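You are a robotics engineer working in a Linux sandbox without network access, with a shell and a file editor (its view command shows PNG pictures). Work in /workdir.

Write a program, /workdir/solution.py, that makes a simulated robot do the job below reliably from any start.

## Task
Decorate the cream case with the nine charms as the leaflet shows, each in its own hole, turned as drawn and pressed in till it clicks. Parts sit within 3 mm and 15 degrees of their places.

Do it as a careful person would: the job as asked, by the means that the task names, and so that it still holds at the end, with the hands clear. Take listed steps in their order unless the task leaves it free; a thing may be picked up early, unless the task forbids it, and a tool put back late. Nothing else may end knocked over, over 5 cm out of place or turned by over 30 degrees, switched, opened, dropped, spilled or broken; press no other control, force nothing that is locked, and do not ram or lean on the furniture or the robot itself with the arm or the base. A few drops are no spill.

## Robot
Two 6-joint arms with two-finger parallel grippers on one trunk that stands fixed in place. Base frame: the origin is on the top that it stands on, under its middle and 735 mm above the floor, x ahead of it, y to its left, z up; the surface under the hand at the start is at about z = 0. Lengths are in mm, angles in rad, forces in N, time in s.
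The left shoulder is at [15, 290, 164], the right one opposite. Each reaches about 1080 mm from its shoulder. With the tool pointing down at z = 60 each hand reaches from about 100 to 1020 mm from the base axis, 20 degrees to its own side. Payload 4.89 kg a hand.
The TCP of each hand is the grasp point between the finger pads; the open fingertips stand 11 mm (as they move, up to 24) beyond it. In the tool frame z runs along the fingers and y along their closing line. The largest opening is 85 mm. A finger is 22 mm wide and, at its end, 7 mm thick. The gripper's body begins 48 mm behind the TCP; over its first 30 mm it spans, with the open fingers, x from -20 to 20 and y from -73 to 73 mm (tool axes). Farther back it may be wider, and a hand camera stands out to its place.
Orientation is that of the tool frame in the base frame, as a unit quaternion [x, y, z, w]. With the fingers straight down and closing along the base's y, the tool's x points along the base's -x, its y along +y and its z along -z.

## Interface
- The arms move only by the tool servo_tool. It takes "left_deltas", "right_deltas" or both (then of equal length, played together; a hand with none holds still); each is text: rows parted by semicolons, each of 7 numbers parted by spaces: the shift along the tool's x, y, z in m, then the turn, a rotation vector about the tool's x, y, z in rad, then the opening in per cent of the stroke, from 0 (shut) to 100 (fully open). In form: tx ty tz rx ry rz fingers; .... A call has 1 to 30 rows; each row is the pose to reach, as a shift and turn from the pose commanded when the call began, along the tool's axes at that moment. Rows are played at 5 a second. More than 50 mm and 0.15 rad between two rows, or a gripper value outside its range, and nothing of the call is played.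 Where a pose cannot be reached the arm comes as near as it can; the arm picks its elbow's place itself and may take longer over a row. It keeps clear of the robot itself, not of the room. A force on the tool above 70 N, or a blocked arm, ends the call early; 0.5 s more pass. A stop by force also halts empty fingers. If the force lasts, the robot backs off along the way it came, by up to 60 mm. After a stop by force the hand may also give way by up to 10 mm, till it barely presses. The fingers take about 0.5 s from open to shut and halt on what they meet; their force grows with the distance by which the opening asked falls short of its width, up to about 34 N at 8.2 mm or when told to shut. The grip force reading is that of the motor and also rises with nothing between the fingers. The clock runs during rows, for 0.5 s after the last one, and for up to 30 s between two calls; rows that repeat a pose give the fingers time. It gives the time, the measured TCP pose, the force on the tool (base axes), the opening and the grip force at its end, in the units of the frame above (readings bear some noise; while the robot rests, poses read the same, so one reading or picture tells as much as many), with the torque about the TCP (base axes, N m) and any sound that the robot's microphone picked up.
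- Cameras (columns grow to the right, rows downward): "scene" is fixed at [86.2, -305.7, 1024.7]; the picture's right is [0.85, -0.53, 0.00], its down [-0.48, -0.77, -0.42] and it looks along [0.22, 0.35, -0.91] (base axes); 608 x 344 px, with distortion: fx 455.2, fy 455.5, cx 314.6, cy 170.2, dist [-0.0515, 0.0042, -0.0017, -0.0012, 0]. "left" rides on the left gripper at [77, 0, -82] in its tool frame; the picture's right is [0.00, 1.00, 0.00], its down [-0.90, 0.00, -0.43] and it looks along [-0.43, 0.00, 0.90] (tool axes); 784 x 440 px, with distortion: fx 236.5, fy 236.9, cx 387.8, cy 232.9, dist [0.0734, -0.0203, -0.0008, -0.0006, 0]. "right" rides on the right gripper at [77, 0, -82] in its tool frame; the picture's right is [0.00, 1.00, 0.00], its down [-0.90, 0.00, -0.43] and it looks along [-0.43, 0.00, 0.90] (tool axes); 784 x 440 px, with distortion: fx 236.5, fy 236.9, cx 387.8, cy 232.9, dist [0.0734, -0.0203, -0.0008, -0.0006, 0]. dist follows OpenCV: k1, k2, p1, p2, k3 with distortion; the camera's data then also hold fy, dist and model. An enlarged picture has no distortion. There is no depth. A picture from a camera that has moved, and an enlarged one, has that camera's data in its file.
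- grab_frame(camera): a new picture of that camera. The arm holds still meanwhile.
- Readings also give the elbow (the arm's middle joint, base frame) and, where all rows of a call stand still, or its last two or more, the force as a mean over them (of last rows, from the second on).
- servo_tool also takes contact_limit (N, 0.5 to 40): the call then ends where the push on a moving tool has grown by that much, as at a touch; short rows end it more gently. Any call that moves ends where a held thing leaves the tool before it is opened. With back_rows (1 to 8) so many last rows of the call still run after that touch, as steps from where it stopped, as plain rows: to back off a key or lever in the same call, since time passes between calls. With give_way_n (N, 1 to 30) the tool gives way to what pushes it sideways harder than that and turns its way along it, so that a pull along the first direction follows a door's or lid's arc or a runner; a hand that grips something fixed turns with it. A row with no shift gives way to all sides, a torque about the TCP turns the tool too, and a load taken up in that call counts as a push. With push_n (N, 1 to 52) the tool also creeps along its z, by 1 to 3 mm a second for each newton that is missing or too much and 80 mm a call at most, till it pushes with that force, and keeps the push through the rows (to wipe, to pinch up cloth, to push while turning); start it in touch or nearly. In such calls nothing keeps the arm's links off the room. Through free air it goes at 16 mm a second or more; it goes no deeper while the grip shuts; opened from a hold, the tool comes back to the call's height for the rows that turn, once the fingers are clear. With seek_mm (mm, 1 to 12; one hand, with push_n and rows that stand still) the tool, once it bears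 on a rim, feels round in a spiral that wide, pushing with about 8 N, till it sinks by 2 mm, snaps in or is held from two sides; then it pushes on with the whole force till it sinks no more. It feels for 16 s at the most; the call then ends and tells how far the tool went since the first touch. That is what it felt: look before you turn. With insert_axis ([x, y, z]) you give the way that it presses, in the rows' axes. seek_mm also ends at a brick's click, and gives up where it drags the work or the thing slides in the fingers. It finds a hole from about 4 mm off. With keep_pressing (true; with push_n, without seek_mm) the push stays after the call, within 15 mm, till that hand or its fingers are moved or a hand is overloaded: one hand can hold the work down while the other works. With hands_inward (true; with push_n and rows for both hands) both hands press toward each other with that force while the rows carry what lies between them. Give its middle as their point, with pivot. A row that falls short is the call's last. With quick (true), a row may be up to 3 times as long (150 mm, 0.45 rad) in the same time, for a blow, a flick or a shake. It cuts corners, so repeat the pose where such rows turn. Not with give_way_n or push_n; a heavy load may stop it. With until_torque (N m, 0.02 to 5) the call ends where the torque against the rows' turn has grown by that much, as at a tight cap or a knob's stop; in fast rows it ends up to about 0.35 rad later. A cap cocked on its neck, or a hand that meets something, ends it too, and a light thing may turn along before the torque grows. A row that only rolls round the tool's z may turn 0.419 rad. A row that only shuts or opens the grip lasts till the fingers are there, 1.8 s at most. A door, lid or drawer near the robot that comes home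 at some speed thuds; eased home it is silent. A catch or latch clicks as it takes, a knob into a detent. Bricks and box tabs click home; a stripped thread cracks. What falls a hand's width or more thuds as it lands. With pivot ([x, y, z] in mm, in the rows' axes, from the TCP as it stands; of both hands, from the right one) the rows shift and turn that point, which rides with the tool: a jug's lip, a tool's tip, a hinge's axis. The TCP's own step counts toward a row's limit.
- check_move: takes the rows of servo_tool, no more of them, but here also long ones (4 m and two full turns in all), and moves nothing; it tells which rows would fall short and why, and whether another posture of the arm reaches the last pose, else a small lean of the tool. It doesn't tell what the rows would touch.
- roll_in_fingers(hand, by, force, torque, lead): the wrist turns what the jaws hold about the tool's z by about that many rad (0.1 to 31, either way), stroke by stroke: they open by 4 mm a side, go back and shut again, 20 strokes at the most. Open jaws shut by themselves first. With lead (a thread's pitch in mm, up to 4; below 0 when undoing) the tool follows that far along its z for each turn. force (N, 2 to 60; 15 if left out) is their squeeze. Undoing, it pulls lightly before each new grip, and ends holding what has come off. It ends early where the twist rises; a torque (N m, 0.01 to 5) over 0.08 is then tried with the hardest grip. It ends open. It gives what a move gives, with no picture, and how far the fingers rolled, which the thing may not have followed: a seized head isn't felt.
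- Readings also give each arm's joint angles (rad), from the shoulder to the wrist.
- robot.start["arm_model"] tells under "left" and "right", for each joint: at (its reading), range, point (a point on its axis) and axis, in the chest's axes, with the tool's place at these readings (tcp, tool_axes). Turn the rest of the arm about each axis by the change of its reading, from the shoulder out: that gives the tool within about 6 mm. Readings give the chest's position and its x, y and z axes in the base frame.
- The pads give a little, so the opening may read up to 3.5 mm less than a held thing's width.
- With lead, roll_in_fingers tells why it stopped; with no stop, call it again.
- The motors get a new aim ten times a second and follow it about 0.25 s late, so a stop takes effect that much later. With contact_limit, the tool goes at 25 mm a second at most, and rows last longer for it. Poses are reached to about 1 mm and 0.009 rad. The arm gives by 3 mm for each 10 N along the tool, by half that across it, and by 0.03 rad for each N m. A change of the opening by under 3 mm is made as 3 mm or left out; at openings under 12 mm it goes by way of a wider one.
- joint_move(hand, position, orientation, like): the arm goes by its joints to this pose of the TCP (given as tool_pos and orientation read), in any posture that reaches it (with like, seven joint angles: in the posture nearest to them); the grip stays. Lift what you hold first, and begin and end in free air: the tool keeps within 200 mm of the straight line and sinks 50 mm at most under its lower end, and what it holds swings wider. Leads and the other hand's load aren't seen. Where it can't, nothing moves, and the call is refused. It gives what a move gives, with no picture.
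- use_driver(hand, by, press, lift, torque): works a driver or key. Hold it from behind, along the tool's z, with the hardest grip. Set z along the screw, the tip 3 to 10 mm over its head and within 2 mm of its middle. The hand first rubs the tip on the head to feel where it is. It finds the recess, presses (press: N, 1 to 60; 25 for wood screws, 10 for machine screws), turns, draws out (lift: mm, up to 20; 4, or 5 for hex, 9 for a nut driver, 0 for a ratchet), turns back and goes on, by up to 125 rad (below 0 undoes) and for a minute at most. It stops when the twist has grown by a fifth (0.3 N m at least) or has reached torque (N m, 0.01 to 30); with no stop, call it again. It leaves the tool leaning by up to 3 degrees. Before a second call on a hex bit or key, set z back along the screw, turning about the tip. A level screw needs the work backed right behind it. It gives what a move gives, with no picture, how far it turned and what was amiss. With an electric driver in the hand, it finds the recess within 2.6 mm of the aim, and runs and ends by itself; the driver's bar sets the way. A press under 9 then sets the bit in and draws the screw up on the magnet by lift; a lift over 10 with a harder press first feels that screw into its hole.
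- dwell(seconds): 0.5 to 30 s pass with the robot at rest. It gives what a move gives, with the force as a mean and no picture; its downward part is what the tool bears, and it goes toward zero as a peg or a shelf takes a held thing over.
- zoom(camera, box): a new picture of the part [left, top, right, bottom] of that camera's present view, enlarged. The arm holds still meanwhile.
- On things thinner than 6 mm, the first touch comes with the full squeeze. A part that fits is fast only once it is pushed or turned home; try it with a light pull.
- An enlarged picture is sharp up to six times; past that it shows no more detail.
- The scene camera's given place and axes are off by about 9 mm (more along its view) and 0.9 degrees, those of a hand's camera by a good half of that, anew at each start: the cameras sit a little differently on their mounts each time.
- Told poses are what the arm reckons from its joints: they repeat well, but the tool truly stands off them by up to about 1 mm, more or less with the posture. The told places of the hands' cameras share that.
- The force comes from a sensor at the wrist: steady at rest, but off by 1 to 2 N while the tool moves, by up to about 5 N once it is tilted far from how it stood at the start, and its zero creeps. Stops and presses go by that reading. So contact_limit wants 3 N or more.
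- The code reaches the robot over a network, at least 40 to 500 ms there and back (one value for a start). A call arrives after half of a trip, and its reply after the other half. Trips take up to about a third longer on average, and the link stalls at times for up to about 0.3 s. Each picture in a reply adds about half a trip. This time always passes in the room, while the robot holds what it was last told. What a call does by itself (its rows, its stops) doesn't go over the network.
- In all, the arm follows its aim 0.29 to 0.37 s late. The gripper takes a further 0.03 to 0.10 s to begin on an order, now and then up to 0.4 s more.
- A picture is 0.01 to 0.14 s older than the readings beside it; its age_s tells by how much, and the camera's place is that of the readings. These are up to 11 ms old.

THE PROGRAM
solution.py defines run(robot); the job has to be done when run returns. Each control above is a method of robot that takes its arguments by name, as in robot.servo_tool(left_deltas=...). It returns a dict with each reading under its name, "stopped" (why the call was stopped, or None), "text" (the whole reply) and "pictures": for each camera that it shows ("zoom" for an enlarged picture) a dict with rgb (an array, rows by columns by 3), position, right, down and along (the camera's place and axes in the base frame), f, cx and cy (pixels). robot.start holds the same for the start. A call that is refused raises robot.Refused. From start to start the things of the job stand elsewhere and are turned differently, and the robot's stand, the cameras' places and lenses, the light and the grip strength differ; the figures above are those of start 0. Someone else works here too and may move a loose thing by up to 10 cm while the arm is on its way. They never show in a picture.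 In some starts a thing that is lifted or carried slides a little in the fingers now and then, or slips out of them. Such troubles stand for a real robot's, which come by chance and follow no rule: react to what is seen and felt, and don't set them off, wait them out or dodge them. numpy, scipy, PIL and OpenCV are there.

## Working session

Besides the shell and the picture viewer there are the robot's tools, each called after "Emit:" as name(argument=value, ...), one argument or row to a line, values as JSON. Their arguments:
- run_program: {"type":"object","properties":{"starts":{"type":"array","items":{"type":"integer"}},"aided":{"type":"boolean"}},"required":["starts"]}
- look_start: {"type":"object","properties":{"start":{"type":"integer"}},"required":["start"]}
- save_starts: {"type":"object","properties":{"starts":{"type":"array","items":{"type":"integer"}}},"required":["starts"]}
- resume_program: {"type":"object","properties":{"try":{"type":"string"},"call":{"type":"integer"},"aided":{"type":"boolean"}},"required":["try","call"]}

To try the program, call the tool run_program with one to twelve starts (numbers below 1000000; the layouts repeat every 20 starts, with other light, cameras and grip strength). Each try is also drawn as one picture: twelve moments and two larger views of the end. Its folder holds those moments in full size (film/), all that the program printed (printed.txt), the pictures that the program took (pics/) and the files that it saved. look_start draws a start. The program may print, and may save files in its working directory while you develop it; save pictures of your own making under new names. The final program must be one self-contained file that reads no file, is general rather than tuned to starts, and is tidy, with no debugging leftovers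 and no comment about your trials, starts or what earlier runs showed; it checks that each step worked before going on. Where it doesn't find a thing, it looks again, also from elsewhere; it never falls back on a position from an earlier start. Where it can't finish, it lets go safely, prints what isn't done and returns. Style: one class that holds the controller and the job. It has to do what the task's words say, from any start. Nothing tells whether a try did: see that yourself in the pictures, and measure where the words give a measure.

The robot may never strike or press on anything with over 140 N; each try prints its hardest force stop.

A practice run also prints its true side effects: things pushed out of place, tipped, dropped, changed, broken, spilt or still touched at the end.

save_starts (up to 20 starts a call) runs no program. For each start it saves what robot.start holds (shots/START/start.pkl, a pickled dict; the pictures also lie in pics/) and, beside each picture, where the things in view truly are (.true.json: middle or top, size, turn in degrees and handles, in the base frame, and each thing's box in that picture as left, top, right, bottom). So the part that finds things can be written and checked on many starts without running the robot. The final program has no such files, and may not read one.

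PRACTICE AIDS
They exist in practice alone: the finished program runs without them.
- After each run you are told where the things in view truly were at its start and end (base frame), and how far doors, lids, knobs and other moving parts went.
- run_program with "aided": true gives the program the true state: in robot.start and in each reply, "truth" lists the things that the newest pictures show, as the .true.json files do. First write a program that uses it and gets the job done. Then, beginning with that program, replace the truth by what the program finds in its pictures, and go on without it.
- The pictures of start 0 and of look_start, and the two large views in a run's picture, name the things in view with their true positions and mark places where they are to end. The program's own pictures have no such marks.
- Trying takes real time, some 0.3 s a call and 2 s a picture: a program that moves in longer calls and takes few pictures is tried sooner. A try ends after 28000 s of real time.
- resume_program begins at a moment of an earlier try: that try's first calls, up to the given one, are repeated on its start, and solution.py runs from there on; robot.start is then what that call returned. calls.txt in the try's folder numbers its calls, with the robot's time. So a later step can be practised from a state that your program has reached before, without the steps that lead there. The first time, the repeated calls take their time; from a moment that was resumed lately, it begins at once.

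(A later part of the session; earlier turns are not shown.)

Emit:
run_program(
  starts=[1,2,3,4,5,6,7,8,9,10],
  aided=true,
)

```text
start 1: the program ran to its end; ended at 158 s after 143 calls; force stops 0; side effects: none; picture: runs/007_start1/film.png
truly, at the start (base frame, mm): red heart charm middle [458.0, -139.0, 12.0], turned -89.0 degrees; yellow star charm middle [219.0, -81.0, 12.0], turned -177.0 degrees; pink flower charm middle [218.0, -202.0, 12.0], turned -48.0 degrees; green clover charm middle [355.0, 255.0, 12.0], turned 100.0 degrees; blue raindrop charm middle [394.0, -229.0, 12.0], turned -164.0 degrees; purple diamond charm middle [222.0, 228.0, 12.0], turned -69.0 degrees; black arrow charm middle [276.0, -269.0, 6.0], turned 43.0 degrees; orange sun charm middle [206.0, 151.0, 12.0], turned -34.0 degrees; teal hexagon charm middle [233.0, 99.0, 12.0], turned -32.0 degrees; charm case leaflet middle [637.0, -70.0, 133.0], turned -89.0 degrees; charm stand middle [345.0, -153.0, 12.0], turned -90.0 degrees; cream charm case middle [340.0, 5.0, 25.0], turned -90.0 degrees; steel case form middle [340.0, 5.0, 17.0], turned -90.0 degrees; charm case board middle [340.0, 5.0, 3.0], turned -90.0 degrees; charm stand middle [345.0, 163.0, 12.0], turned -90.0 degrees
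truly, at the end (base frame, mm): red heart charm middle [458.0, -139.0, 12.0], turned -89.0 degrees; yellow star charm middle [219.0, -81.0, 12.0], turned -177.0 degrees; pink flower charm middle [218.0, -202.0, 12.0], turned -48.0 degrees; green clover charm middle [355.0, 255.0, 12.0], turned 100.0 degrees; blue raindrop charm middle [394.0, -229.0, 12.0], turned -164.0 degrees; purple diamond charm middle [222.0, 228.0, 12.0], turned -69.0 degrees; black arrow charm middle [276.0, -269.0, 6.0], turned 43.0 degrees; orange sun charm middle [206.0, 151.0, 12.0], turned -34.0 degrees; teal hexagon charm middle [233.0, 99.0, 12.0], turned -32.0 degrees; charm stand middle [345.0, -153.0, 12.0], turned -90.0 degrees; cream charm case middle [340.0, 5.0, 25.0], turned -90.0 degrees; steel case form middle [340.0, 5.0, 17.0], turned -90.0 degrees; charm case board middle [340.0, 5.0, 3.0], turned -90.0 degrees; charm case leaflet middle [637.0, -70.0, 133.0], turned -89.0 degrees; charm stand middle [345.0, 163.0, 12.0], turned -90.0 degrees

start 2: the program crashed; ended at 15 s after 16 calls; force stops 0; side effects: none; picture: runs/007_start2/film.png
truly, at the start (base frame, mm): red heart charm middle [418.0, -133.0, 12.0], turned -147.0 degrees; yellow star charm middle [170.0, 59.0, 12.0], turned -15.0 degrees; green clover charm middle [192.0, 243.0, 12.0], turned 93.0 degrees; blue raindrop charm middle [419.0, -174.0, 12.0], turned 100.0 degrees; purple diamond charm middle [406.0, 250.0, 12.0], turned 37.0 degrees; black arrow charm middle [276.0, -249.0, 12.0], turned 40.0 degrees; orange sun charm middle [362.0, 303.0, 6.0], turned 78.0 degrees; teal hexagon charm middle [283.0, 247.0, 12.0], turned -116.0 degrees; charm case leaflet middle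 [558.0, 59.0, 133.0], turned -86.0 degrees; cream charm case middle [290.0, 5.0, 25.0], turned -90.0 degrees; charm stand middle [295.0, 163.0, 12.0], turned -90.0 degrees; steel case form middle [290.0, 5.0, 17.0], turned -90.0 degrees; charm case board middle [290.0, 5.0, 3.0], turned -90.0 degrees; charm stand middle [295.0, -152.0, 12.0], turned -90.0 degrees
truly, at the end (base frame, mm): red heart charm middle [418.0, -133.0, 12.0], turned -147.0 degrees; yellow star charm middle [170.0, 59.0, 12.0], turned -15.0 degrees; pink flower charm middle [116.0, -122.0, 6.0], turned -85.0 degrees; green clover charm middle [192.0, 243.0, 12.0], turned 93.0 degrees; blue raindrop charm middle [419.0, -174.0, 12.0], turned 100.0 degrees; purple diamond charm middle [406.0, 250.0, 12.0], turned 37.0 degrees; black arrow charm middle [276.0, -249.0, 12.0], turned 40.0 degrees; orange sun charm middle [362.0, 303.0, 6.0], turned 78.0 degrees; teal hexagon charm middle [283.0, 247.0, 12.0], turned -116.0 degrees; charm stand middle [295.0, -152.0, 12.0], turned -90.0 degrees; cream charm case middle [290.0, 5.0, 25.0], turned -90.0 degrees; steel case form middle [290.0, 5.0, 17.0], turned -90.0 degrees; charm case board middle [290.0, 5.0, 3.0], turned -90.0 degrees; charm case leaflet middle [558.0, 59.0, 133.0], turned -86.0 degrees; charm stand middle [295.0, 163.0, 12.0], turned -90.0 degrees
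Traceback (most recent call last):
  File "solution.py", line 665, in run
    c.tag = 'leaflet'; c.find_leaflet(L); print('leaflet', carry(c.leaflet, [100, 0, 0]), np.degrees(np.arctan2(c.leaflet[1, 0], c.leaflet[0, 0]))-90, T['charm case leaflet']['centre'], T['charm case leaflet']['yaw'])
                       ~~~~~~~~~~~~~~^^^
  File "solution.py", line 541, in find_leaflet
    raise Trouble('the leaflet is not to be seen')
<run_path>.Trouble: the leaflet is not to be seen

start 3: the program ran to its end; ended at 152 s after 149 calls; force stops 0; side effects: none; picture: runs/007_start3/film.png
truly, at the start (base frame, mm): red heart charm middle [404.0, -238.0, 12.0], turned -67.0 degrees; yellow star charm middle [257.0, 270.0, 6.0], turned -178.0 degrees; pink flower charm middle [227.0, 155.0, 12.0], turned 106.0 degrees; green clover charm middle [387.0, 252.0, 12.0], turned 165.0 degrees; blue raindrop charm middle [491.0, -49.0, 6.0], turned -54.0 degrees; purple diamond charm middle [425.0, 130.0, 20.0], turned -30.0 degrees; black arrow charm middle [360.0, -297.0, 6.0], turned 76.0 degrees; orange sun charm middle [250.0, 225.0, 12.0], turned 178.0 degrees; teal hexagon charm middle [352.0, 252.0, 12.0], turned 28.0 degrees; charm case leaflet middle [615.0, 52.0, 133.0], turned -91.0 degrees; charm stand middle [345.0, 163.0, 12.0], turned -90.0 degrees; cream charm case middle [340.0, 5.0, 25.0], turned -90.0 degrees; steel case form middle [340.0, 5.0, 17.0], turned -90.0 degrees; charm case board middle [340.0, 5.0, 3.0], turned -90.0 degrees; charm stand middle [345.0, -152.0, 12.0], turned -90.0 degrees
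truly, at the end (base frame, mm): red heart charm middle [404.0, -238.0, 12.0], turned -67.0 degrees; yellow star charm middle [257.0, 270.0, 6.0], turned -178.0 degrees; pink flower charm middle [227.0, 155.0, 12.0], turned 106.0 degrees; green clover charm middle [387.0, 252.0, 12.0], turned 165.0 degrees; blue raindrop charm middle [491.0, -49.0, 6.0], turned -54.0 degrees; purple diamond charm middle [425.0, 130.0, 20.0], turned -30.0 degrees; black arrow charm middle [360.0, -297.0, 6.0], turned 76.0 degrees; orange sun charm middle [250.0, 225.0, 12.0], turned 178.0 degrees; teal hexagon charm middle [352.0, 252.0, 12.0], turned 28.0 degrees; charm stand middle [345.0, -152.0, 12.0], turned -90.0 degrees; cream charm case middle [340.0, 5.0, 25.0], turned -90.0 degrees; steel case form middle [340.0, 5.0, 17.0], turned -90.0 degrees; charm case board middle [340.0, 5.0, 3.0], turned -90.0 degrees; charm stand middle [345.0, 163.0, 12.0], turned -90.0 degrees; charm case leaflet middle [615.0, 52.0, 133.0], turned -91.0 degrees

start 4: the program crashed; ended at 82 s after 95 calls; force stops 0; side effects: none; picture: runs/007_start4/film.png
truly, at the start (base frame, mm): red heart charm middle [273.0, -217.0, 6.0], turned -48.0 degrees; yellow star charm middle [235.0, 286.0, 12.0], turned -119.0 degrees; green clover charm middle [211.0, -40.0, 12.0], turned 152.0 degrees; blue raindrop charm middle [433.0, -128.0, 5.0], turned 16.0 degrees; purple diamond charm middle [183.0, 245.0, 12.0], turned -79.0 degrees; black arrow charm middle [414.0, -95.0, 12.0], turned -9.0 degrees; orange sun charm middle [322.0, 297.0, 12.0], turned -18.0 degrees; teal hexagon charm middle [272.0, 149.0, 12.0], turned 105.0 degrees; charm case leaflet middle [581.0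, 47.0, 133.0], turned -88.0 degrees; cream charm case middle [290.0, 55.0, 25.0], turned -90.0 degrees; charm stand middle [295.0, 212.0, 12.0], turned -90.0 degrees; steel case form middle [290.0, 55.0, 17.0], turned -90.0 degrees; charm case board middle [290.0, 55.0, 3.0], turned -90.0 degrees
truly, at the end (base frame, mm): red heart charm middle [273.0, -217.0, 6.0], turned -48.0 degrees; yellow star charm middle [235.0, 286.0, 12.0], turned -119.0 degrees; pink flower charm middle [156.0, 110.0, 12.0], turned 171.0 degrees; green clover charm middle [211.0, -40.0, 12.0], turned 152.0 degrees; blue raindrop charm middle [433.0, -128.0, 5.0], turned 16.0 degrees; purple diamond charm middle [183.0, 245.0, 12.0], turned -79.0 degrees; black arrow charm middle [414.0, -95.0, 12.0], turned -9.0 degrees; orange sun charm middle [322.0, 297.0, 12.0], turned -18.0 degrees; teal hexagon charm middle [272.0, 149.0, 12.0], turned 105.0 degrees; charm stand middle [295.0, 212.0, 12.0], turned -90.0 degrees; charm stand middle [295.0, -102.0, 12.0], turned -90.0 degrees; cream charm case middle [290.0, 55.0, 25.0], turned -90.0 degrees
Traceback (most recent call last):
  File "solution.py", line 671, in run
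    c.tag = 'cal'; c.take_over(h); print(h.board[:3, 3])
                   ~~~~~~~~~~~^^^
  File "solution.py", line 432, in take_over
    self.calibrate(hand)
    ~~~~~~~~~~~~~~^^^^^^
  File "solution.py", line 583, in calibrate
    raise Trouble(f'the {hand.side} hand cannot look round the case')
<run_path>.Trouble: the right hand cannot look round the case

start 5: the program crashed; ended at 14 s after 16 calls; force stops 0; side effects: none; picture: runs/007_start5/film.png
truly, at the start (base frame, mm): red heart charm middle [493.0, -177.0, 5.0], turned 87.0 degrees; yellow star charm middle [338.0, 245.0, 12.0], turned 167.0 degrees; pink flower charm middle [249.0, -211.0, 14.0], turned -158.0 degrees; green clover charm middle [457.0, 240.0, 12.0], turned 66.0 degrees; blue raindrop charm middle [360.0, -245.0, 12.0], turned -145.0 degrees; purple diamond charm middle [212.0, 51.0, 12.0], turned -137.0 degrees; black arrow charm middle [401.0, -245.0, 12.0], turned 165.0 degrees; orange sun charm middle [195.0, 108.0, 6.0], turned -160.0 degrees; teal hexagon charm middle [230.0, 209.0, 12.0], turned 24.0 degrees; charm case leaflet middle [642.0, 45.0, 133.0], turned -84.0 degrees; charm stand middle [345.0, -152.0, 12.0], turned -90.0 degrees; cream charm case middle [340.0, 5.0, 25.0], turned -90.0 degrees; steel case form middle [340.0, 5.0, 17.0], turned -90.0 degrees; charm case board middle [340.0, 5.0, 3.0], turned -90.0 degrees; charm stand middle [345.0, 163.0, 12.0], turned -90.0 degrees
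truly, at the end (base frame, mm): red heart charm middle [493.0, -177.0, 5.0], turned 87.0 degrees; yellow star charm middle [338.0, 245.0, 12.0], turned 167.0 degrees; pink flower charm middle [249.0, -211.0, 14.0], turned -158.0 degrees; green clover charm middle [457.0, 240.0, 12.0], turned 66.0 degrees; blue raindrop charm middle [360.0, -245.0, 12.0], turned -145.0 degrees; purple diamond charm middle [212.0, 51.0, 12.0], turned -137.0 degrees; black arrow charm middle [401.0, -245.0, 12.0], turned 165.0 degrees; orange sun charm middle [195.0, 108.0, 6.0], turned -160.0 degrees; teal hexagon charm middle [230.0, 209.0, 12.0], turned 24.0 degrees; charm stand middle [345.0, -152.0, 12.0], turned -90.0 degrees; cream charm case middle [340.0, 5.0, 25.0], turned -90.0 degrees; steel case form middle [340.0, 5.0, 17.0], turned -90.0 degrees; charm case board middle [340.0, 5.0, 3.0], turned -90.0 degrees; charm case leaflet middle [642.0, 45.0, 133.0], turned -84.0 degrees; charm stand middle [345.0, 163.0, 12.0], turned -90.0 degrees
Traceback (most recent call last):
  File "solution.py", line 665, in run
    c.tag = 'leaflet'; c.find_leaflet(L); print('leaflet', carry(c.leaflet, [100, 0, 0]), np.degrees(np.arctan2(c.leaflet[1, 0], c.leaflet[0, 0]))-90, T['charm case leaflet']['centre'], T['charm case leaflet']['yaw'])
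                       ~~~~~~~~~~~~~~^^^
  File "solution.py", line 541, in find_leaflet
    raise Trouble('the leaflet is not to be seen')
<run_path>.Trouble: the leaflet is not to be seen

start 6: the program crashed; ended at 14 s after 16 calls; force stops 0; side effects: none; picture: runs/007_start6/film.png
truly, at the start (base frame, mm): red heart charm middle [351.0, -229.0, 12.0], turned 106.0 degrees; yellow star charm middle [223.0, 112.0, 12.0], turned -32.0 degrees; pink flower charm middle [239.0, -193.0, 15.0], turned 88.0 degrees; green clover charm middle [209.0, 190.0, 12.0], turned 86.0 degrees; blue raindrop charm middle [284.0, -263.0, 6.0], turned 71.0 degrees; purple diamond charm middle [456.0, 235.0, 12.0], turned 6.0 degrees; black arrow charm middle [271.0, -225.0, 12.0], turned -101.0 degrees; orange sun charm middle [228.0, 255.0, 12.0], turned 21.0 degrees; teal hexagon charm middle [336.0, 251.0, 12.0], turned 83.0 degrees; charm case leaflet middle [617.0, 127.0, 133.0], turned -85.0 degrees; charm stand middle [345.0, -153.0, 12.0], turned -90.0 degrees; cream charm case middle [340.0, 5.0, 25.0], turned -90.0 degrees; steel case form middle [340.0, 5.0, 17.0], turned -90.0 degrees; charm case board middle [340.0, 5.0, 3.0], turned -90.0 degrees; charm stand middle [345.0, 163.0, 12.0], turned -90.0 degrees
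truly, at the end (base frame, mm): red heart charm middle [351.0, -229.0, 12.0], turned 106.0 degrees; yellow star charm middle [223.0, 112.0, 12.0], turned -32.0 degrees; pink flower charm middle [239.0, -193.0, 15.0], turned 88.0 degrees; green clover charm middle [209.0, 190.0, 12.0], turned 86.0 degrees; blue raindrop charm middle [284.0, -263.0, 6.0], turned 71.0 degrees; purple diamond charm middle [456.0, 235.0, 12.0], turned 6.0 degrees; black arrow charm middle [271.0, -225.0, 12.0], turned -101.0 degrees; orange sun charm middle [228.0, 255.0, 12.0], turned 21.0 degrees; teal hexagon charm middle [336.0, 251.0, 12.0], turned 83.0 degrees; charm stand middle [345.0, -153.0, 12.0], turned -90.0 degrees; cream charm case middle [340.0, 5.0, 25.0], turned -90.0 degrees; steel case form middle [340.0, 5.0, 17.0], turned -90.0 degrees; charm case board middle [340.0, 5.0, 3.0], turned -90.0 degrees; charm case leaflet middle [617.0, 127.0, 133.0], turned -85.0 degrees; charm stand middle [345.0, 163.0, 12.0], turned -90.0 degrees
Traceback (most recent call last):
  File "solution.py", line 665, in run
    c.tag = 'leaflet'; c.find_leaflet(L); print('leaflet', carry(c.leaflet, [100, 0, 0]), np.degrees(np.arctan2(c.leaflet[1, 0], c.leaflet[0, 0]))-90, T['charm case leaflet']['centre'], T['charm case leaflet']['yaw'])
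                       ~~~~~~~~~~~~~~^^^
  File "solution.py", line 541, in find_leaflet
    raise Trouble('the leaflet is not to be seen')
<run_path>.Trouble: the leaflet is not to be seen

start 7: the program crashed; ended at 99 s after 94 calls; force stops 0; side effects: none; picture: runs/007_start7/film.png
truly, at the start (base frame, mm): red heart charm middle [407.0, -98.0, 12.0], turned 24.0 degrees; yellow star charm middle [170.0, 263.0, 12.0], turned -89.0 degrees; pink flower charm middle [182.0, 207.0, 12.0], turned -48.0 degrees; green clover charm middle [147.0, 55.0, 6.0], turned -78.0 degrees; blue raindrop charm middle [280.0, -230.0, 6.0], turned 153.0 degrees; purple diamond charm middle [191.0, 143.0, 12.0], turned 176.0 degrees; black arrow charm middle [231.0, -219.0, 6.0], turned -89.0 degrees; orange sun charm middle [274.0, 280.0, 12.0], turned 33.0 degrees; teal hexagon charm middle [145.0, 4.0, 6.0], turned 56.0 degrees; charm case leaflet middle [573.0, 33.0, 133.0], turned -92.0 degrees; charm stand middle [295.0, 213.0, 12.0], turned -90.0 degrees; cream charm case middle [290.0, 55.0, 25.0], turned -90.0 degrees; steel case form middle [290.0, 55.0, 17.0], turned -90.0 degrees; charm case board middle [290.0, 55.0, 3.0], turned -90.0 degrees
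truly, at the end (base frame, mm): red heart charm middle [407.0, -98.0, 12.0], turned 24.0 degrees; yellow star charm middle [170.0, 263.0, 12.0], turned -89.0 degrees; pink flower charm middle [182.0, 207.0, 12.0], turned -48.0 degrees; green clover charm middle [147.0, 55.0, 6.0], turned -78.0 degrees; blue raindrop charm middle [280.0, -230.0, 6.0], turned 153.0 degrees; purple diamond charm middle [191.0, 143.0, 12.0], turned 176.0 degrees; black arrow charm middle [231.0, -219.0, 6.0], turned -89.0 degrees; orange sun charm middle [274.0, 280.0, 12.0], turned 33.0 degrees; teal hexagon charm middle [145.0, 4.0, 6.0], turned 56.0 degrees; charm stand middle [295.0, 213.0, 12.0], turned -90.0 degrees; charm stand middle [295.0, -103.0, 12.0], turned -90.0 degrees; cream charm case middle [290.0, 55.0, 25.0], turned -90.0 degrees
Traceback (most recent call last):
  File "solution.py", line 671, in run
    c.tag = 'cal'; c.take_over(h); print(h.board[:3, 3])
                   ~~~~~~~~~~~^^^
  File "solution.py", line 432, in take_over
    self.calibrate(hand)
    ~~~~~~~~~~~~~~^^^^^^
  File "solution.py", line 583, in calibrate
    raise Trouble(f'the {hand.side} hand cannot look round the case')
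<run_path>.Trouble: the right hand cannot look round the case

start 8: the program ran to its end; ended at 169 s after 149 calls; force stops 0; side effects: none; picture: runs/007_start8/film.png
truly, at the start (base frame, mm): red heart charm middle [303.0, -266.0, 6.0], turned -21.0 degrees; yellow star charm middle [146.0, -141.0, 6.0], turned -153.0 degrees; pink flower charm middle [181.0, -222.0, 12.0], turned -115.0 degrees; green clover charm middle [392.0, 239.0, 12.0], turned 95.0 degrees; blue raindrop charm middle [237.0, -233.0, 12.0], turned -31.0 degrees; purple diamond charm middle [350.0, 235.0, 12.0], turned -116.0 degrees; black arrow charm middle [335.0, -215.0, 12.0], turned 2.0 degrees; orange sun charm middle [264.0, 233.0, 12.0], turned -116.0 degrees; teal hexagon charm middle [184.0, 118.0, 14.0], turned -95.0 degrees; charm case leaflet middle [571.0, -61.0, 133.0], turned -88.0 degrees; cream charm case middle [290.0, 5.0, 25.0], turned -90.0 degrees; steel case form middle [290.0, 5.0, 17.0], turned -90.0 degrees; charm case board middle [290.0, 5.0, 3.0], turned -90.0 degrees; charm stand middle [295.0, -152.0, 12.0], turned -90.0 degrees; charm stand middle [295.0, 163.0, 12.0], turned -90.0 degrees
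truly, at the end (base frame, mm): red heart charm middle [303.0, -266.0, 6.0], turned -21.0 degrees; yellow star charm middle [146.0, -141.0, 6.0], turned -153.0 degrees; pink flower charm middle [181.0, -222.0, 12.0], turned -115.0 degrees; green clover charm middle [392.0, 239.0, 12.0], turned 95.0 degrees; blue raindrop charm middle [237.0, -233.0, 12.0], turned -31.0 degrees; purple diamond charm middle [350.0, 235.0, 12.0], turned -116.0 degrees; black arrow charm middle [335.0, -215.0, 12.0], turned 2.0 degrees; orange sun charm middle [264.0, 233.0, 12.0], turned -116.0 degrees; teal hexagon charm middle [184.0, 118.0, 14.0], turned -95.0 degrees; charm stand middle [295.0, -152.0, 12.0], turned -90.0 degrees; cream charm case middle [290.0, 5.0, 25.0], turned -90.0 degrees; steel case form middle [290.0, 5.0, 17.0], turned -90.0 degrees; charm case board middle [290.0, 5.0, 3.0], turned -90.0 degrees; charm case leaflet middle [571.0, -61.0, 133.0], turned -88.0 degrees; charm stand middle [295.0, 163.0, 12.0], turned -90.0 degrees

start 9: the program crashed; ended at 14 s after 16 calls; force stops 0; side effects: none; picture: runs/007_start9/film.png
truly, at the start (base frame, mm): red heart charm middle [217.0, -286.0, 6.0], turned -133.0 degrees; yellow star charm middle [130.0, 126.0, 12.0], turned 161.0 degrees; pink flower charm middle [107.0, -202.0, 12.0], turned 179.0 degrees; green clover charm middle [91.0, 27.0, 8.0], turned -62.0 degrees; blue raindrop charm middle [177.0, -273.0, 6.0], turned 134.0 degrees; purple diamond charm middle [327.0, 273.0, 6.0], turned 135.0 degrees; black arrow charm middle [333.0, -91.0, 12.0], turned 36.0 degrees; orange sun charm middle [223.0, 229.0, 12.0], turned 62.0 degrees; teal hexagon charm middle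 [109.0, 197.0, 12.0], turned 1.0 degrees; charm case leaflet middle [526.0, -74.0, 133.0], turned -82.0 degrees; cream charm case middle [240.0, 5.0, 25.0], turned -90.0 degrees; steel case form middle [240.0, 5.0, 17.0], turned -90.0 degrees; charm stand middle [245.0, -152.0, 12.0], turned -90.0 degrees; charm case board middle [240.0, 5.0, 3.0], turned -90.0 degrees; charm stand middle [245.0, 163.0, 12.0], turned -90.0 degrees
truly, at the end (base frame, mm): red heart charm middle [217.0, -286.0, 6.0], turned -133.0 degrees; yellow star charm middle [130.0, 126.0, 12.0], turned 161.0 degrees; pink flower charm middle [107.0, -202.0, 12.0], turned 179.0 degrees; green clover charm middle [91.0, 27.0, 8.0], turned -62.0 degrees; blue raindrop charm middle [177.0, -273.0, 6.0], turned 134.0 degrees; purple diamond charm middle [327.0, 273.0, 6.0], turned 135.0 degrees; black arrow charm middle [333.0, -91.0, 12.0], turned 36.0 degrees; orange sun charm middle [223.0, 229.0, 12.0], turned 62.0 degrees; teal hexagon charm middle [109.0, 197.0, 12.0], turned 1.0 degrees; charm stand middle [245.0, -152.0, 12.0], turned -90.0 degrees; cream charm case middle [240.0, 5.0, 25.0], turned -90.0 degrees; charm case leaflet middle [526.0, -74.0, 133.0], turned -82.0 degrees; steel case form middle [240.0, 5.0, 17.0], turned -90.0 degrees; charm case board middle [240.0, 5.0, 3.0], turned -90.0 degrees; charm stand middle [245.0, 163.0, 12.0], turned -90.0 degrees
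Traceback (most recent call last):
  File "solution.py", line 665, in run
    c.tag = 'leaflet'; c.find_leaflet(L); print('leaflet', carry(c.leaflet, [100, 0, 0]), np.degrees(np.arctan2(c.leaflet[1, 0], c.leaflet[0, 0]))-90, T['charm case leaflet']['centre'], T['charm case leaflet']['yaw'])
                       ~~~~~~~~~~~~~~^^^
  File "solution.py", line 541, in find_leaflet
    raise Trouble('the leaflet is not to be seen')
<run_path>.Trouble: the leaflet is not to be seen

start 10: the program crashed; ended at 15 s after 16 calls; force stops 0; side effects: none; picture: runs/007_start10/film.png
truly, at the start (base frame, mm): red heart charm middle [373.0, -119.0, 12.0], turned -174.0 degrees; blue raindrop charm middle [391.0, -213.0, 9.0], turned 93.0 degrees; purple diamond charm middle [367.0, 190.0, 12.0], turned 177.0 degrees; black arrow charm middle [324.0, -266.0, 12.0], turned 155.0 degrees; charm case leaflet middle [507.0, -109.0, 133.0], turned -90.0 degrees
truly, at the end (base frame, mm): red heart charm middle [373.0, -119.0, 12.0], turned -174.0 degrees; blue raindrop charm middle [391.0, -213.0, 9.0], turned 93.0 degrees; purple diamond charm middle [367.0, 190.0, 12.0], turned 177.0 degrees; black arrow charm middle [324.0, -266.0, 12.0], turned 155.0 degrees; teal hexagon charm middle [280.0, 197.0, 12.0], turned 161.0 degrees; charm stand middle [245.0, -202.0, 12.0], turned -90.0 degrees; cream charm case middle [240.0, -45.0, 25.0], turned -90.0 degrees; charm case leaflet middle [507.0, -109.0, 133.0], turned -90.0 degrees; steel case form middle [240.0, -45.0, 17.0], turned -90.0 degrees; charm case board middle [240.0, -45.0, 3.0], turned -90.0 degrees; charm stand middle [245.0, 113.0, 12.0], turned -90.0 degrees
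Traceback (most recent call last):
  File "solution.py", line 665, in run
    c.tag = 'leaflet'; c.find_leaflet(L); print('leaflet', carry(c.leaflet, [100, 0, 0]), np.degrees(np.arctan2(c.leaflet[1, 0], c.leaflet[0, 0]))-90, T['charm case leaflet']['centre'], T['charm case leaflet']['yaw'])
                       ~~~~~~~~~~~~~~^^^
  File "solution.py", line 541, in find_leaflet
    raise Trouble('the leaflet is not to be seen')
<run_path>.Trouble: the leaflet is not to be seen
```

Emit:
run_program(
  starts=[11,12,13,14,15,16,17,18,19],
  aided=true,
)

```text
start 11: the program ran to its end; ended at 132 s after 146 calls; force stops 0; side effects: none; picture: runs/008_start11/film.png
truly, at the start (base frame, mm): red heart charm middle [462.0, -51.0, 12.0], turned 172.0 degrees; yellow star charm middle [391.0, 277.0, 6.0], turned 29.0 degrees; pink flower charm middle [234.0, -121.0, 14.0], turned -147.0 degrees; green clover charm middle [462.0, 253.0, 12.0], turned -108.0 degrees; blue raindrop charm middle [372.0, -250.0, 12.0], turned 74.0 degrees; purple diamond charm middle [216.0, 120.0, 12.0], turned -17.0 degrees; black arrow charm middle [339.0, -282.0, 6.0], turned 85.0 degrees; orange sun charm middle [279.0, 227.0, 12.0], turned 37.0 degrees; teal hexagon charm middle [236.0, 197.0, 12.0], turned 123.0 degrees; charm case leaflet middle [620.0, 123.0, 133.0], turned -93.0 degrees; charm stand middle [345.0, -153.0, 12.0], turned -90.0 degrees; cream charm case middle [340.0, 5.0, 25.0], turned -90.0 degrees; steel case form middle [340.0, 5.0, 17.0], turned -90.0 degrees; charm case board middle [340.0, 5.0, 3.0], turned -90.0 degrees; charm stand middle [345.0, 162.0, 12.0], turned -90.0 degrees
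truly, at the end (base frame, mm): red heart charm middle [462.0, -51.0, 12.0], turned 172.0 degrees; yellow star charm middle [391.0, 277.0, 6.0], turned 29.0 degrees; pink flower charm middle [234.0, -121.0, 14.0], turned -147.0 degrees; green clover charm middle [462.0, 253.0, 12.0], turned -108.0 degrees; blue raindrop charm middle [372.0, -250.0, 12.0], turned 74.0 degrees; purple diamond charm middle [216.0, 120.0, 12.0], turned -17.0 degrees; black arrow charm middle [339.0, -282.0, 6.0], turned 85.0 degrees; orange sun charm middle [279.0, 227.0, 12.0], turned 37.0 degrees; teal hexagon charm middle [236.0, 197.0, 12.0], turned 123.0 degrees; charm stand middle [345.0, -153.0, 12.0], turned -90.0 degrees; cream charm case middle [340.0, 5.0, 25.0], turned -90.0 degrees; steel case form middle [340.0, 5.0, 17.0], turned -90.0 degrees; charm case board middle [340.0, 5.0, 3.0], turned -90.0 degrees; charm stand middle [345.0, 162.0, 12.0], turned -90.0 degrees; charm case leaflet middle [620.0, 123.0, 133.0], turned -93.0 degrees

start 12: the program crashed; ended at 104 s after 110 calls; force stops 0; side effects: none; picture: runs/008_start12/film.png
truly, at the start (base frame, mm): red heart charm middle [359.0, -40.0, 12.0], turned -153.0 degrees; pink flower charm middle [188.0, -117.0, 14.0], turned 100.0 degrees; green clover charm middle [309.0, 353.0, 6.0], turned -96.0 degrees; blue raindrop charm middle [367.0, -167.0, 12.0], turned -24.0 degrees; black arrow charm middle [244.0, -176.0, 12.0], turned -30.0 degrees; orange sun charm middle [120.0, 227.0, 6.0], turned 46.0 degrees; charm case leaflet middle [569.0, -2.0, 133.0], turned -83.0 degrees; charm stand middle [295.0, -102.0, 12.0], turned -90.0 degrees; cream charm case middle [290.0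, 55.0, 25.0], turned -90.0 degrees; steel case form middle [290.0, 55.0, 17.0], turned -90.0 degrees; charm case board middle [290.0, 55.0, 3.0], turned -90.0 degrees
truly, at the end (base frame, mm): red heart charm middle [359.0, -40.0, 12.0], turned -153.0 degrees; yellow star charm middle [149.0, 150.0, 6.0], turned 101.0 degrees; pink flower charm middle [188.0, -117.0, 14.0], turned 100.0 degrees; green clover charm middle [309.0, 353.0, 6.0], turned -96.0 degrees; blue raindrop charm middle [367.0, -167.0, 12.0], turned -24.0 degrees; purple diamond charm middle [136.0, 269.0, 6.0], turned -75.0 degrees; black arrow charm middle [244.0, -176.0, 12.0], turned -30.0 degrees; orange sun charm middle [120.0, 227.0, 6.0], turned 46.0 degrees; teal hexagon charm middle [183.0, 208.0, 14.0], turned -171.0 degrees; cream charm case middle [290.0, 55.0, 25.0], turned -90.0 degrees; steel case form middle [290.0, 55.0, 17.0], turned -90.0 degrees; charm case board middle [290.0, 55.0, 3.0], turned -90.0 degrees; charm stand middle [295.0, -102.0, 12.0], turned -90.0 degrees; charm stand middle [295.0, 213.0, 12.0], turned -90.0 degrees; charm case leaflet middle [569.0, -2.0, 133.0], turned -83.0 degrees
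Traceback (most recent call last):
  File "solution.py", line 671, in run
    c.tag = 'cal'; c.take_over(h); print(h.board[:3, 3])
                   ~~~~~~~~~~~^^^
  File "solution.py", line 432, in take_over
    self.calibrate(hand)
    ~~~~~~~~~~~~~~^^^^^^
  File "solution.py", line 583, in calibrate
    raise Trouble(f'the {hand.side} hand cannot look round the case')
<run_path>.Trouble: the right hand cannot look round the case

start 13: the program crashed; ended at 16 s after 16 calls; force stops 0; side effects: none; picture: runs/008_start13/film.png
truly, at the start (base frame, mm): red heart charm middle [250.0, -85.0, 12.0], turned 103.0 degrees; blue raindrop charm middle [335.0, -91.0, 12.0], turned -5.0 degrees; black arrow charm middle [257.0, -250.0, 12.0], turned 107.0 degrees; orange sun charm middle [307.0, 287.0, 6.0], turned -108.0 degrees; teal hexagon charm middle [269.0, 242.0, 12.0], turned -10.0 degrees; charm case leaflet middle [507.0, 67.0, 133.0], turned -89.0 degrees; charm stand middle [245.0, -153.0, 12.0], turned -90.0 degrees
truly, at the end (base frame, mm): red heart charm middle [250.0, -85.0, 12.0], turned 103.0 degrees; blue raindrop charm middle [335.0, -91.0, 12.0], turned -5.0 degrees; black arrow charm middle [257.0, -250.0, 12.0], turned 107.0 degrees; orange sun charm middle [307.0, 287.0, 6.0], turned -108.0 degrees; teal hexagon charm middle [269.0, 242.0, 12.0], turned -10.0 degrees; charm stand middle [245.0, -153.0, 12.0], turned -90.0 degrees; cream charm case middle [240.0, 5.0, 25.0], turned -90.0 degrees; steel case form middle [240.0, 5.0, 17.0], turned -90.0 degrees; charm case board middle [240.0, 5.0, 3.0], turned -90.0 degrees; charm case leaflet middle [507.0, 67.0, 133.0], turned -89.0 degrees; charm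 stand middle [245.0, 162.0, 12.0], turned -90.0 degrees
Traceback (most recent call last):
  File "solution.py", line 665, in run
    c.tag = 'leaflet'; c.find_leaflet(L); print('leaflet', carry(c.leaflet, [100, 0, 0]), np.degrees(np.arctan2(c.leaflet[1, 0], c.leaflet[0, 0]))-90, T['charm case leaflet']['centre'], T['charm case leaflet']['yaw'])
                       ~~~~~~~~~~~~~~^^^
  File "solution.py", line 541, in find_leaflet
    raise Trouble('the leaflet is not to be seen')
<run_path>.Trouble: the leaflet is not to be seen

start 14: the program crashed; ended at 15 s after 16 calls; force stops 0; side effects: none; picture: runs/008_start14/film.png
truly, at the start (base frame, mm): red heart charm middle [364.0, -143.0, 12.0], turned -111.0 degrees; yellow star charm middle [84.0, 98.0, 8.0], turned -96.0 degrees; pink flower charm middle [185.0, 96.0, 12.0], turned 35.0 degrees; green clover charm middle [111.0, 176.0, 12.0], turned 137.0 degrees; blue raindrop charm middle [259.0, -228.0, 12.0], turned 166.0 degrees; purple diamond charm middle [371.0, 236.0, 12.0], turned -158.0 degrees; black arrow charm middle [338.0, -279.0, 6.0], turned 174.0 degrees; orange sun charm middle [251.0, 251.0, 12.0], turned -13.0 degrees; teal hexagon charm middle [314.0, 241.0, 12.0], turned -141.0 degrees; charm case leaflet middle [516.0, -70.0, 133.0], turned -96.0 degrees; charm stand middle [245.0, -152.0, 12.0], turned -90.0 degrees; charm stand middle [245.0, 163.0, 12.0], turned -90.0 degrees
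truly, at the end (base frame, mm): red heart charm middle [364.0, -143.0, 12.0], turned -111.0 degrees; yellow star charm middle [84.0, 98.0, 8.0], turned -96.0 degrees; pink flower charm middle [185.0, 96.0, 12.0], turned 35.0 degrees; green clover charm middle [111.0, 176.0, 12.0], turned 137.0 degrees; blue raindrop charm middle [259.0, -228.0, 12.0], turned 166.0 degrees; purple diamond charm middle [371.0, 236.0, 12.0], turned -158.0 degrees; black arrow charm middle [338.0, -279.0, 6.0], turned 174.0 degrees; orange sun charm middle [251.0, 251.0, 12.0], turned -13.0 degrees; teal hexagon charm middle [314.0, 241.0, 12.0], turned -141.0 degrees; charm stand middle [245.0, -152.0, 12.0], turned -90.0 degrees; cream charm case middle [240.0, 5.0, 25.0], turned -90.0 degrees; charm case leaflet middle [516.0, -70.0, 133.0], turned -96.0 degrees; steel case form middle [240.0, 5.0, 17.0], turned -90.0 degrees; charm case board middle [240.0, 5.0, 3.0], turned -90.0 degrees; charm stand middle [245.0, 163.0, 12.0], turned -90.0 degrees
Traceback (most recent call last):
  File "solution.py", line 665, in run
    c.tag = 'leaflet'; c.find_leaflet(L); print('leaflet', carry(c.leaflet, [100, 0, 0]), np.degrees(np.arctan2(c.leaflet[1, 0], c.leaflet[0, 0]))-90, T['charm case leaflet']['centre'], T['charm case leaflet']['yaw'])
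                       ~~~~~~~~~~~~~~^^^
  File "solution.py", line 541, in find_leaflet
    raise Trouble('the leaflet is not to be seen')
<run_path>.Trouble: the leaflet is not to be seen

start 15: the program crashed; ended at 16 s after 16 calls; force stops 0; side effects: none; picture: runs/008_start15/film.png
truly, at the start (base frame, mm): red heart charm middle [424.0, -214.0, 11.0], turned -20.0 degrees; yellow star charm middle [208.0, 147.0, 12.0], turned -38.0 degrees; pink flower charm middle [212.0, -153.0, 12.0], turned -72.0 degrees; green clover charm middle [226.0, 205.0, 12.0], turned 142.0 degrees; blue raindrop charm middle [337.0, -233.0, 12.0], turned -177.0 degrees; purple diamond charm middle [372.0, 245.0, 12.0], turned -15.0 degrees; black arrow charm middle [426.0, -91.0, 14.0], turned 0.0 degrees; orange sun charm middle [220.0, 27.0, 12.0], turned 59.0 degrees; teal hexagon charm middle [291.0, 237.0, 12.0], turned 73.0 degrees; charm case leaflet middle [612.0, -71.0, 133.0], turned -87.0 degrees; cream charm case middle [340.0, 5.0, 25.0], turned -90.0 degrees; charm stand middle [345.0, -153.0, 12.0], turned -90.0 degrees; steel case form middle [340.0, 5.0, 17.0], turned -90.0 degrees; charm stand middle [345.0, 163.0, 12.0], turned -90.0 degrees; charm case board middle [340.0, 5.0, 3.0], turned -90.0 degrees
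truly, at the end (base frame, mm): red heart charm middle [424.0, -214.0, 11.0], turned -20.0 degrees; yellow star charm middle [208.0, 147.0, 12.0], turned -38.0 degrees; pink flower charm middle [212.0, -153.0, 12.0], turned -72.0 degrees; green clover charm middle [226.0, 205.0, 12.0], turned 142.0 degrees; blue raindrop charm middle [337.0, -233.0, 12.0], turned -177.0 degrees; purple diamond charm middle [372.0, 245.0, 12.0], turned -15.0 degrees; black arrow charm middle [426.0, -91.0, 14.0], turned 0.0 degrees; orange sun charm middle [220.0, 27.0, 12.0], turned 59.0 degrees; teal hexagon charm middle [291.0, 237.0, 12.0], turned 73.0 degrees; charm stand middle [345.0, -153.0, 12.0], turned -90.0 degrees; charm case leaflet middle [612.0, -71.0, 133.0], turned -87.0 degrees; cream charm case middle [340.0, 5.0, 25.0], turned -90.0 degrees; steel case form middle [340.0, 5.0, 17.0], turned -90.0 degrees; charm case board middle [340.0, 5.0, 3.0], turned -90.0 degrees; charm stand middle [345.0, 163.0, 12.0], turned -90.0 degrees
Traceback (most recent call last):
  File "solution.py", line 665, in run
    c.tag = 'leaflet'; c.find_leaflet(L); print('leaflet', carry(c.leaflet, [100, 0, 0]), np.degrees(np.arctan2(c.leaflet[1, 0], c.leaflet[0, 0]))-90, T['charm case leaflet']['centre'], T['charm case leaflet']['yaw'])
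                       ~~~~~~~~~~~~~~^^^
  File "solution.py", line 541, in find_leaflet
    raise Trouble('the leaflet is not to be seen')
<run_path>.Trouble: the leaflet is not to be seen

start 16: the program crashed; ended at 15 s after 16 calls; force stops 0; side effects: none; picture: runs/008_start16/film.png
truly, at the start (base frame, mm): red heart charm middle [284.0, -322.0, 6.0], turned -168.0 degrees; yellow star charm middle [289.0, 173.0, 13.0], turned -174.0 degrees; pink flower charm middle [113.0, -239.0, 12.0], turned 62.0 degrees; green clover charm middle [178.0, 247.0, 6.0], turned -133.0 degrees; blue raindrop charm middle [369.0, -257.0, 12.0], turned -86.0 degrees; purple diamond charm middle [124.0, 108.0, 12.0], turned 10.0 degrees; black arrow charm middle [234.0, -293.0, 12.0], turned -166.0 degrees; orange sun charm middle [157.0, 53.0, 14.0], turned 167.0 degrees; teal hexagon charm middle [119.0, -1.0, 12.0], turned 15.0 degrees; charm case leaflet middle [533.0, -4.0, 133.0], turned -98.0 degrees; cream charm case middle [240.0, -45.0, 25.0], turned -90.0 degrees; steel case form middle [240.0, -45.0, 17.0], turned -90.0 degrees; charm stand middle [245.0, -202.0, 12.0], turned -90.0 degrees; charm case board middle [240.0, -45.0, 3.0], turned -90.0 degrees
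truly, at the end (base frame, mm): red heart charm middle [284.0, -322.0, 6.0], turned -168.0 degrees; yellow star charm middle [289.0, 173.0, 13.0], turned -174.0 degrees; pink flower charm middle [113.0, -239.0, 12.0], turned 62.0 degrees; green clover charm middle [178.0, 247.0, 6.0], turned -133.0 degrees; blue raindrop charm middle [369.0, -257.0, 12.0], turned -86.0 degrees; purple diamond charm middle [124.0, 108.0, 12.0], turned 10.0 degrees; black arrow charm middle [234.0, -293.0, 12.0], turned -166.0 degrees; orange sun charm middle [157.0, 53.0, 14.0], turned 167.0 degrees; teal hexagon charm middle [119.0, -1.0, 12.0], turned 15.0 degrees; charm stand middle [245.0, -202.0, 12.0], turned -90.0 degrees; cream charm case middle [240.0, -45.0, 25.0], turned -90.0 degrees; steel case form middle [240.0, -45.0, 17.0], turned -90.0 degrees; charm case board middle [240.0, -45.0, 3.0], turned -90.0 degrees; charm case leaflet middle [533.0, -4.0, 133.0], turned -98.0 degrees; charm stand middle [245.0, 113.0, 12.0], turned -90.0 degrees
Traceback (most recent call last):
  File "solution.py", line 665, in run
    c.tag = 'leaflet'; c.find_leaflet(L); print('leaflet', carry(c.leaflet, [100, 0, 0]), np.degrees(np.arctan2(c.leaflet[1, 0], c.leaflet[0, 0]))-90, T['charm case leaflet']['centre'], T['charm case leaflet']['yaw'])
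                       ~~~~~~~~~~~~~~^^^
  File "solution.py", line 541, in find_leaflet
    raise Trouble('the leaflet is not to be seen')
<run_path>.Trouble: the leaflet is not to be seen

start 17: the program crashed; ended at 19 s after 16 calls; force stops 0; side effects: none; picture: runs/008_start17/film.png
truly, at the start (base frame, mm): red heart charm middle [356.0, -227.0, 14.0], turned -126.0 degrees; yellow star charm middle [94.0, -38.0, 6.0], turned 123.0 degrees; pink flower charm middle [109.0, -1.0, 12.0], turned -60.0 degrees; green clover charm middle [157.0, 203.0, 12.0], turned 30.0 degrees; blue raindrop charm middle [241.0, -130.0, 12.0], turned -90.0 degrees; orange sun charm middle [245.0, 194.0, 12.0], turned 40.0 degrees; teal hexagon charm middle [303.0, 182.0, 12.0], turned 20.0 degrees; charm case leaflet middle [526.0, 56.0, 133.0], turned -91.0 degrees
truly, at the end (base frame, mm): red heart charm middle [356.0, -227.0, 14.0], turned -126.0 degrees; yellow star charm middle [94.0, -38.0, 6.0], turned 123.0 degrees; pink flower charm middle [109.0, -1.0, 12.0], turned -60.0 degrees; green clover charm middle [157.0, 203.0, 12.0], turned 30.0 degrees; blue raindrop charm middle [241.0, -130.0, 12.0], turned -90.0 degrees; purple diamond charm middle [372.0, 185.0, 12.0], turned -47.0 degrees; black arrow charm middle [256.0, -322.0, 6.0], turned 11.0 degrees; orange sun charm middle [245.0, 194.0, 12.0], turned 40.0 degrees; teal hexagon charm middle [303.0, 182.0, 12.0], turned 20.0 degrees; charm stand middle [245.0, -202.0, 12.0], turned -90.0 degrees; cream charm case middle [240.0, -45.0, 25.0], turned -90.0 degrees; steel case form middle [240.0, -45.0, 17.0], turned -90.0 degrees; charm case board middle [240.0, -45.0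, 3.0], turned -90.0 degrees; charm case leaflet middle [526.0, 56.0, 133.0], turned -91.0 degrees; charm stand middle [245.0, 113.0, 12.0], turned -90.0 degrees
Traceback (most recent call last):
  File "solution.py", line 665, in run
    c.tag = 'leaflet'; c.find_leaflet(L); print('leaflet', carry(c.leaflet, [100, 0, 0]), np.degrees(np.arctan2(c.leaflet[1, 0], c.leaflet[0, 0]))-90, T['charm case leaflet']['centre'], T['charm case leaflet']['yaw'])
                       ~~~~~~~~~~~~~~^^^
  File "solution.py", line 541, in find_leaflet
    raise Trouble('the leaflet is not to be seen')
<run_path>.Trouble: the leaflet is not to be seen

start 18: the program ran to its end; ended at 184 s after 143 calls; force stops 0; side effects: none; picture: runs/008_start18/film.png
truly, at the start (base frame, mm): red heart charm middle [303.0, -290.0, 12.0], turned -26.0 degrees; yellow star charm middle [110.0, -4.0, 12.0], turned -141.0 degrees; pink flower charm middle [122.0, -178.0, 12.0], turned -5.0 degrees; green clover charm middle [106.0, -91.0, 12.0], turned -5.0 degrees; blue raindrop charm middle [307.0, -135.0, 12.0], turned 31.0 degrees; purple diamond charm middle [325.0, 80.0, 20.0], turned -30.0 degrees; black arrow charm middle [241.0, -295.0, 12.0], turned 45.0 degrees; orange sun charm middle [350.0, 213.0, 12.0], turned -164.0 degrees; teal hexagon charm middle [252.0, 212.0, 12.0], turned -94.0 degrees; charm case leaflet middle [529.0, 48.0, 133.0], turned -87.0 degrees; cream charm case middle [240.0, -45.0, 25.0], turned -90.0 degrees; steel case form middle [240.0, -45.0, 17.0], turned -90.0 degrees; charm case board middle [240.0, -45.0, 3.0], turned -90.0 degrees; charm stand middle [245.0, -202.0, 12.0], turned -90.0 degrees; charm stand middle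 [245.0, 113.0, 12.0], turned -90.0 degrees
truly, at the end (base frame, mm): red heart charm middle [303.0, -290.0, 12.0], turned -26.0 degrees; yellow star charm middle [110.0, -4.0, 12.0], turned -141.0 degrees; pink flower charm middle [122.0, -178.0, 12.0], turned -5.0 degrees; green clover charm middle [106.0, -91.0, 12.0], turned -5.0 degrees; blue raindrop charm middle [307.0, -135.0, 12.0], turned 31.0 degrees; purple diamond charm middle [325.0, 80.0, 20.0], turned -30.0 degrees; black arrow charm middle [241.0, -295.0, 12.0], turned 45.0 degrees; orange sun charm middle [350.0, 213.0, 12.0], turned -164.0 degrees; teal hexagon charm middle [252.0, 212.0, 12.0], turned -94.0 degrees; charm stand middle [245.0, -202.0, 12.0], turned -90.0 degrees; cream charm case middle [240.0, -45.0, 25.0], turned -90.0 degrees; steel case form middle [240.0, -45.0, 17.0], turned -90.0 degrees; charm case board middle [240.0, -45.0, 3.0], turned -90.0 degrees; charm case leaflet middle [529.0, 48.0, 133.0], turned -87.0 degrees; charm stand middle [245.0, 113.0, 12.0], turned -90.0 degrees

start 19: the program crashed; ended at 17 s after 16 calls; force stops 0; side effects: none; picture: runs/008_start19/film.png
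truly, at the start (base frame, mm): red heart charm middle [352.0, -278.0, 6.0], turned -61.0 degrees; yellow star charm middle [218.0, 3.0, 12.0], turned -59.0 degrees; pink flower charm middle [234.0, -149.0, 14.0], turned 85.0 degrees; green clover charm middle [238.0, 161.0, 14.0], turned -106.0 degrees; blue raindrop charm middle [345.0, -236.0, 12.0], turned 13.0 degrees; purple diamond charm middle [300.0, 239.0, 12.0], turned 119.0 degrees; black arrow charm middle [302.0, -230.0, 12.0], turned 140.0 degrees; orange sun charm middle [218.0, 218.0, 12.0], turned -156.0 degrees; teal hexagon charm middle [371.0, 230.0, 12.0], turned 0.0 degrees; charm case leaflet middle [613.0, -82.0, 133.0], turned -87.0 degrees; cream charm case middle [340.0, 5.0, 25.0], turned -90.0 degrees; steel case form middle [340.0, 5.0, 17.0], turned -90.0 degrees; charm case board middle [340.0, 5.0, 3.0], turned -90.0 degrees; charm stand middle [345.0, 163.0, 12.0], turned -90.0 degrees; charm stand middle [345.0, -152.0, 12.0], turned -90.0 degrees
truly, at the end (base frame, mm): red heart charm middle [352.0, -278.0, 6.0], turned -61.0 degrees; yellow star charm middle [218.0, 3.0, 12.0], turned -59.0 degrees; pink flower charm middle [234.0, -149.0, 14.0], turned 85.0 degrees; blue raindrop charm middle [345.0, -236.0, 12.0], turned 13.0 degrees; purple diamond charm middle [300.0, 239.0, 12.0], turned 119.0 degrees; black arrow charm middle [302.0, -230.0, 12.0], turned 140.0 degrees; orange sun charm middle [218.0, 218.0, 12.0], turned -156.0 degrees; teal hexagon charm middle [371.0, 230.0, 12.0], turned 0.0 degrees; charm stand middle [345.0, -152.0, 12.0], turned -90.0 degrees; charm case leaflet middle [613.0, -82.0, 133.0], turned -87.0 degrees; cream charm case middle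 [340.0, 5.0, 25.0], turned -90.0 degrees; steel case form middle [340.0, 5.0, 17.0], turned -90.0 degrees; charm case board middle [340.0, 5.0, 3.0], turned -90.0 degrees; charm stand middle [345.0, 163.0, 12.0], turned -90.0 degrees
Traceback (most recent call last):
  File "solution.py", line 665, in run
    c.tag = 'leaflet'; c.find_leaflet(L); print('leaflet', carry(c.leaflet, [100, 0, 0]), np.degrees(np.arctan2(c.leaflet[1, 0], c.leaflet[0, 0]))-90, T['charm case leaflet']['centre'], T['charm case leaflet']['yaw'])
                       ~~~~~~~~~~~~~~^^^
  File "solution.py", line 541, in find_leaflet
    raise Trouble('the leaflet is not to be seen')
<run_path>.Trouble: the leaflet is not to be seen
```

```bash
cd /workdir; ls runs; grep -H "few\|Trouble" runs/00[78]*/log.txt runs/00[78]*/printed.txt; grep -h leaflet runs/00[78]*/log.txt | cut -c1-100;  df -h . | tail -1; du -sh runs
```

```text
002_start0
003_start1
003_start3
004_start1
005_start1
006_start0
007_start1
007_start10
007_start2
007_start3
007_start4
007_start5
007_start6
007_start7
007_start8
007_start9
008_start11
008_start12
008_start13
008_start14
008_start15
008_start16
008_start17
008_start18
008_start19
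runs/007_start10/printed.txt:    raise Trouble('the leaflet is not to be seen')
runs/007_start10/printed.txt:<run_path>.Trouble: the leaflet is not to be seen
runs/007_start2/printed.txt:    raise Trouble('the leaflet is not to be seen')
runs/007_start2/printed.txt:<run_path>.Trouble: the leaflet is not to be seen
runs/007_start4/printed.txt:    raise Trouble(f'the {hand.side} hand cannot look round the case')
runs/007_start4/printed.txt:<run_path>.Trouble: the right hand cannot look round the case
runs/007_start5/printed.txt:    raise Trouble('the leaflet is not to be seen')
runs/007_start5/printed.txt:<run_path>.Trouble: the leaflet is not to be seen
runs/007_start6/printed.txt:    raise Trouble('the leaflet is not to be seen')
runs/007_start6/printed.txt:<run_path>.Trouble: the leaflet is not to be seen
runs/007_start7/printed.txt:    raise Trouble(f'the {hand.side} hand cannot look round the case')
runs/007_start7/printed.txt:<run_path>.Trouble: the right hand cannot look round the case
runs/007_start9/printed.txt:    raise Trouble('the leaflet is not to be seen')
runs/007_start9/printed.txt:<run_path>.Trouble: the leaflet is not to be seen
runs/008_start12/printed.txt:    raise Trouble(f'the {hand.side} hand cannot look round the case')
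runs/008_start12/printed.txt:<run_path>.Trouble: the right hand cannot look round the case
runs/008_start13/printed.txt:    raise Trouble('the leaflet is not to be seen')
runs/008_start13/printed.txt:<run_path>.Trouble: the leaflet is not to be seen
runs/008_start14/printed.txt:    raise Trouble('the leaflet is not to be seen')
runs/008_start14/printed.txt:<run_path>.Trouble: the leaflet is not to be seen
runs/008_start15/printed.txt:    raise Trouble('the leaflet is not to be seen')
runs/008_start15/printed.txt:<run_path>.Trouble: the leaflet is not to be seen
runs/008_start16/printed.txt:    raise Trouble('the leaflet is not to be seen')
runs/008_start16/printed.txt:<run_path>.Trouble: the leaflet is not to be seen
runs/008_start17/printed.txt:    raise Trouble('the leaflet is not to be seen')
runs/008_start17/printed.txt:<run_path>.Trouble: the leaflet is not to be seen
runs/008_start19/printed.txt:    raise Trouble('the leaflet is not to be seen')
runs/008_start19/printed.txt:<run_path>.Trouble: the leaflet is not to be seen
leaflet [634.84054885 -66.62530145   0.        ] -88.49598578778159 [637.0, -70.0, 133.0] -89.0
leaflet [620.8711719   47.37501117   0.        ] -90.50133807073946 [615.0, 52.0, 133.0] -91.0
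leaflet [582.50922157  50.56064258   0.        ] -87.24264061093291 [581.0, 47.0, 133.0] -88.0
leaflet [572.97607517  32.81267445   0.        ] -91.25334517684867 [573.0, 33.0, 133.0] -92.0
leaflet [569.31375625 -59.87571454   0.        ] -87.99464771704211 [571.0, -61.0, 133.0] -88.0
leaflet [622.00922157 128.18935742   0.        ] -92.75735938906708 [620.0, 123.0, 133.0] -93.0
leaflet [573.82121581  -7.59651162   0.        ] -82.73059797427767 [569.0, -2.0, 133.0] -83.0
leaflet [528.61221915  46.99758861   0.        ] -86.99197157556317 [529.0, 48.0, 133.0] -87.0
/dev/vda        252G  2.3G   79G   3% /
898M	runs
```

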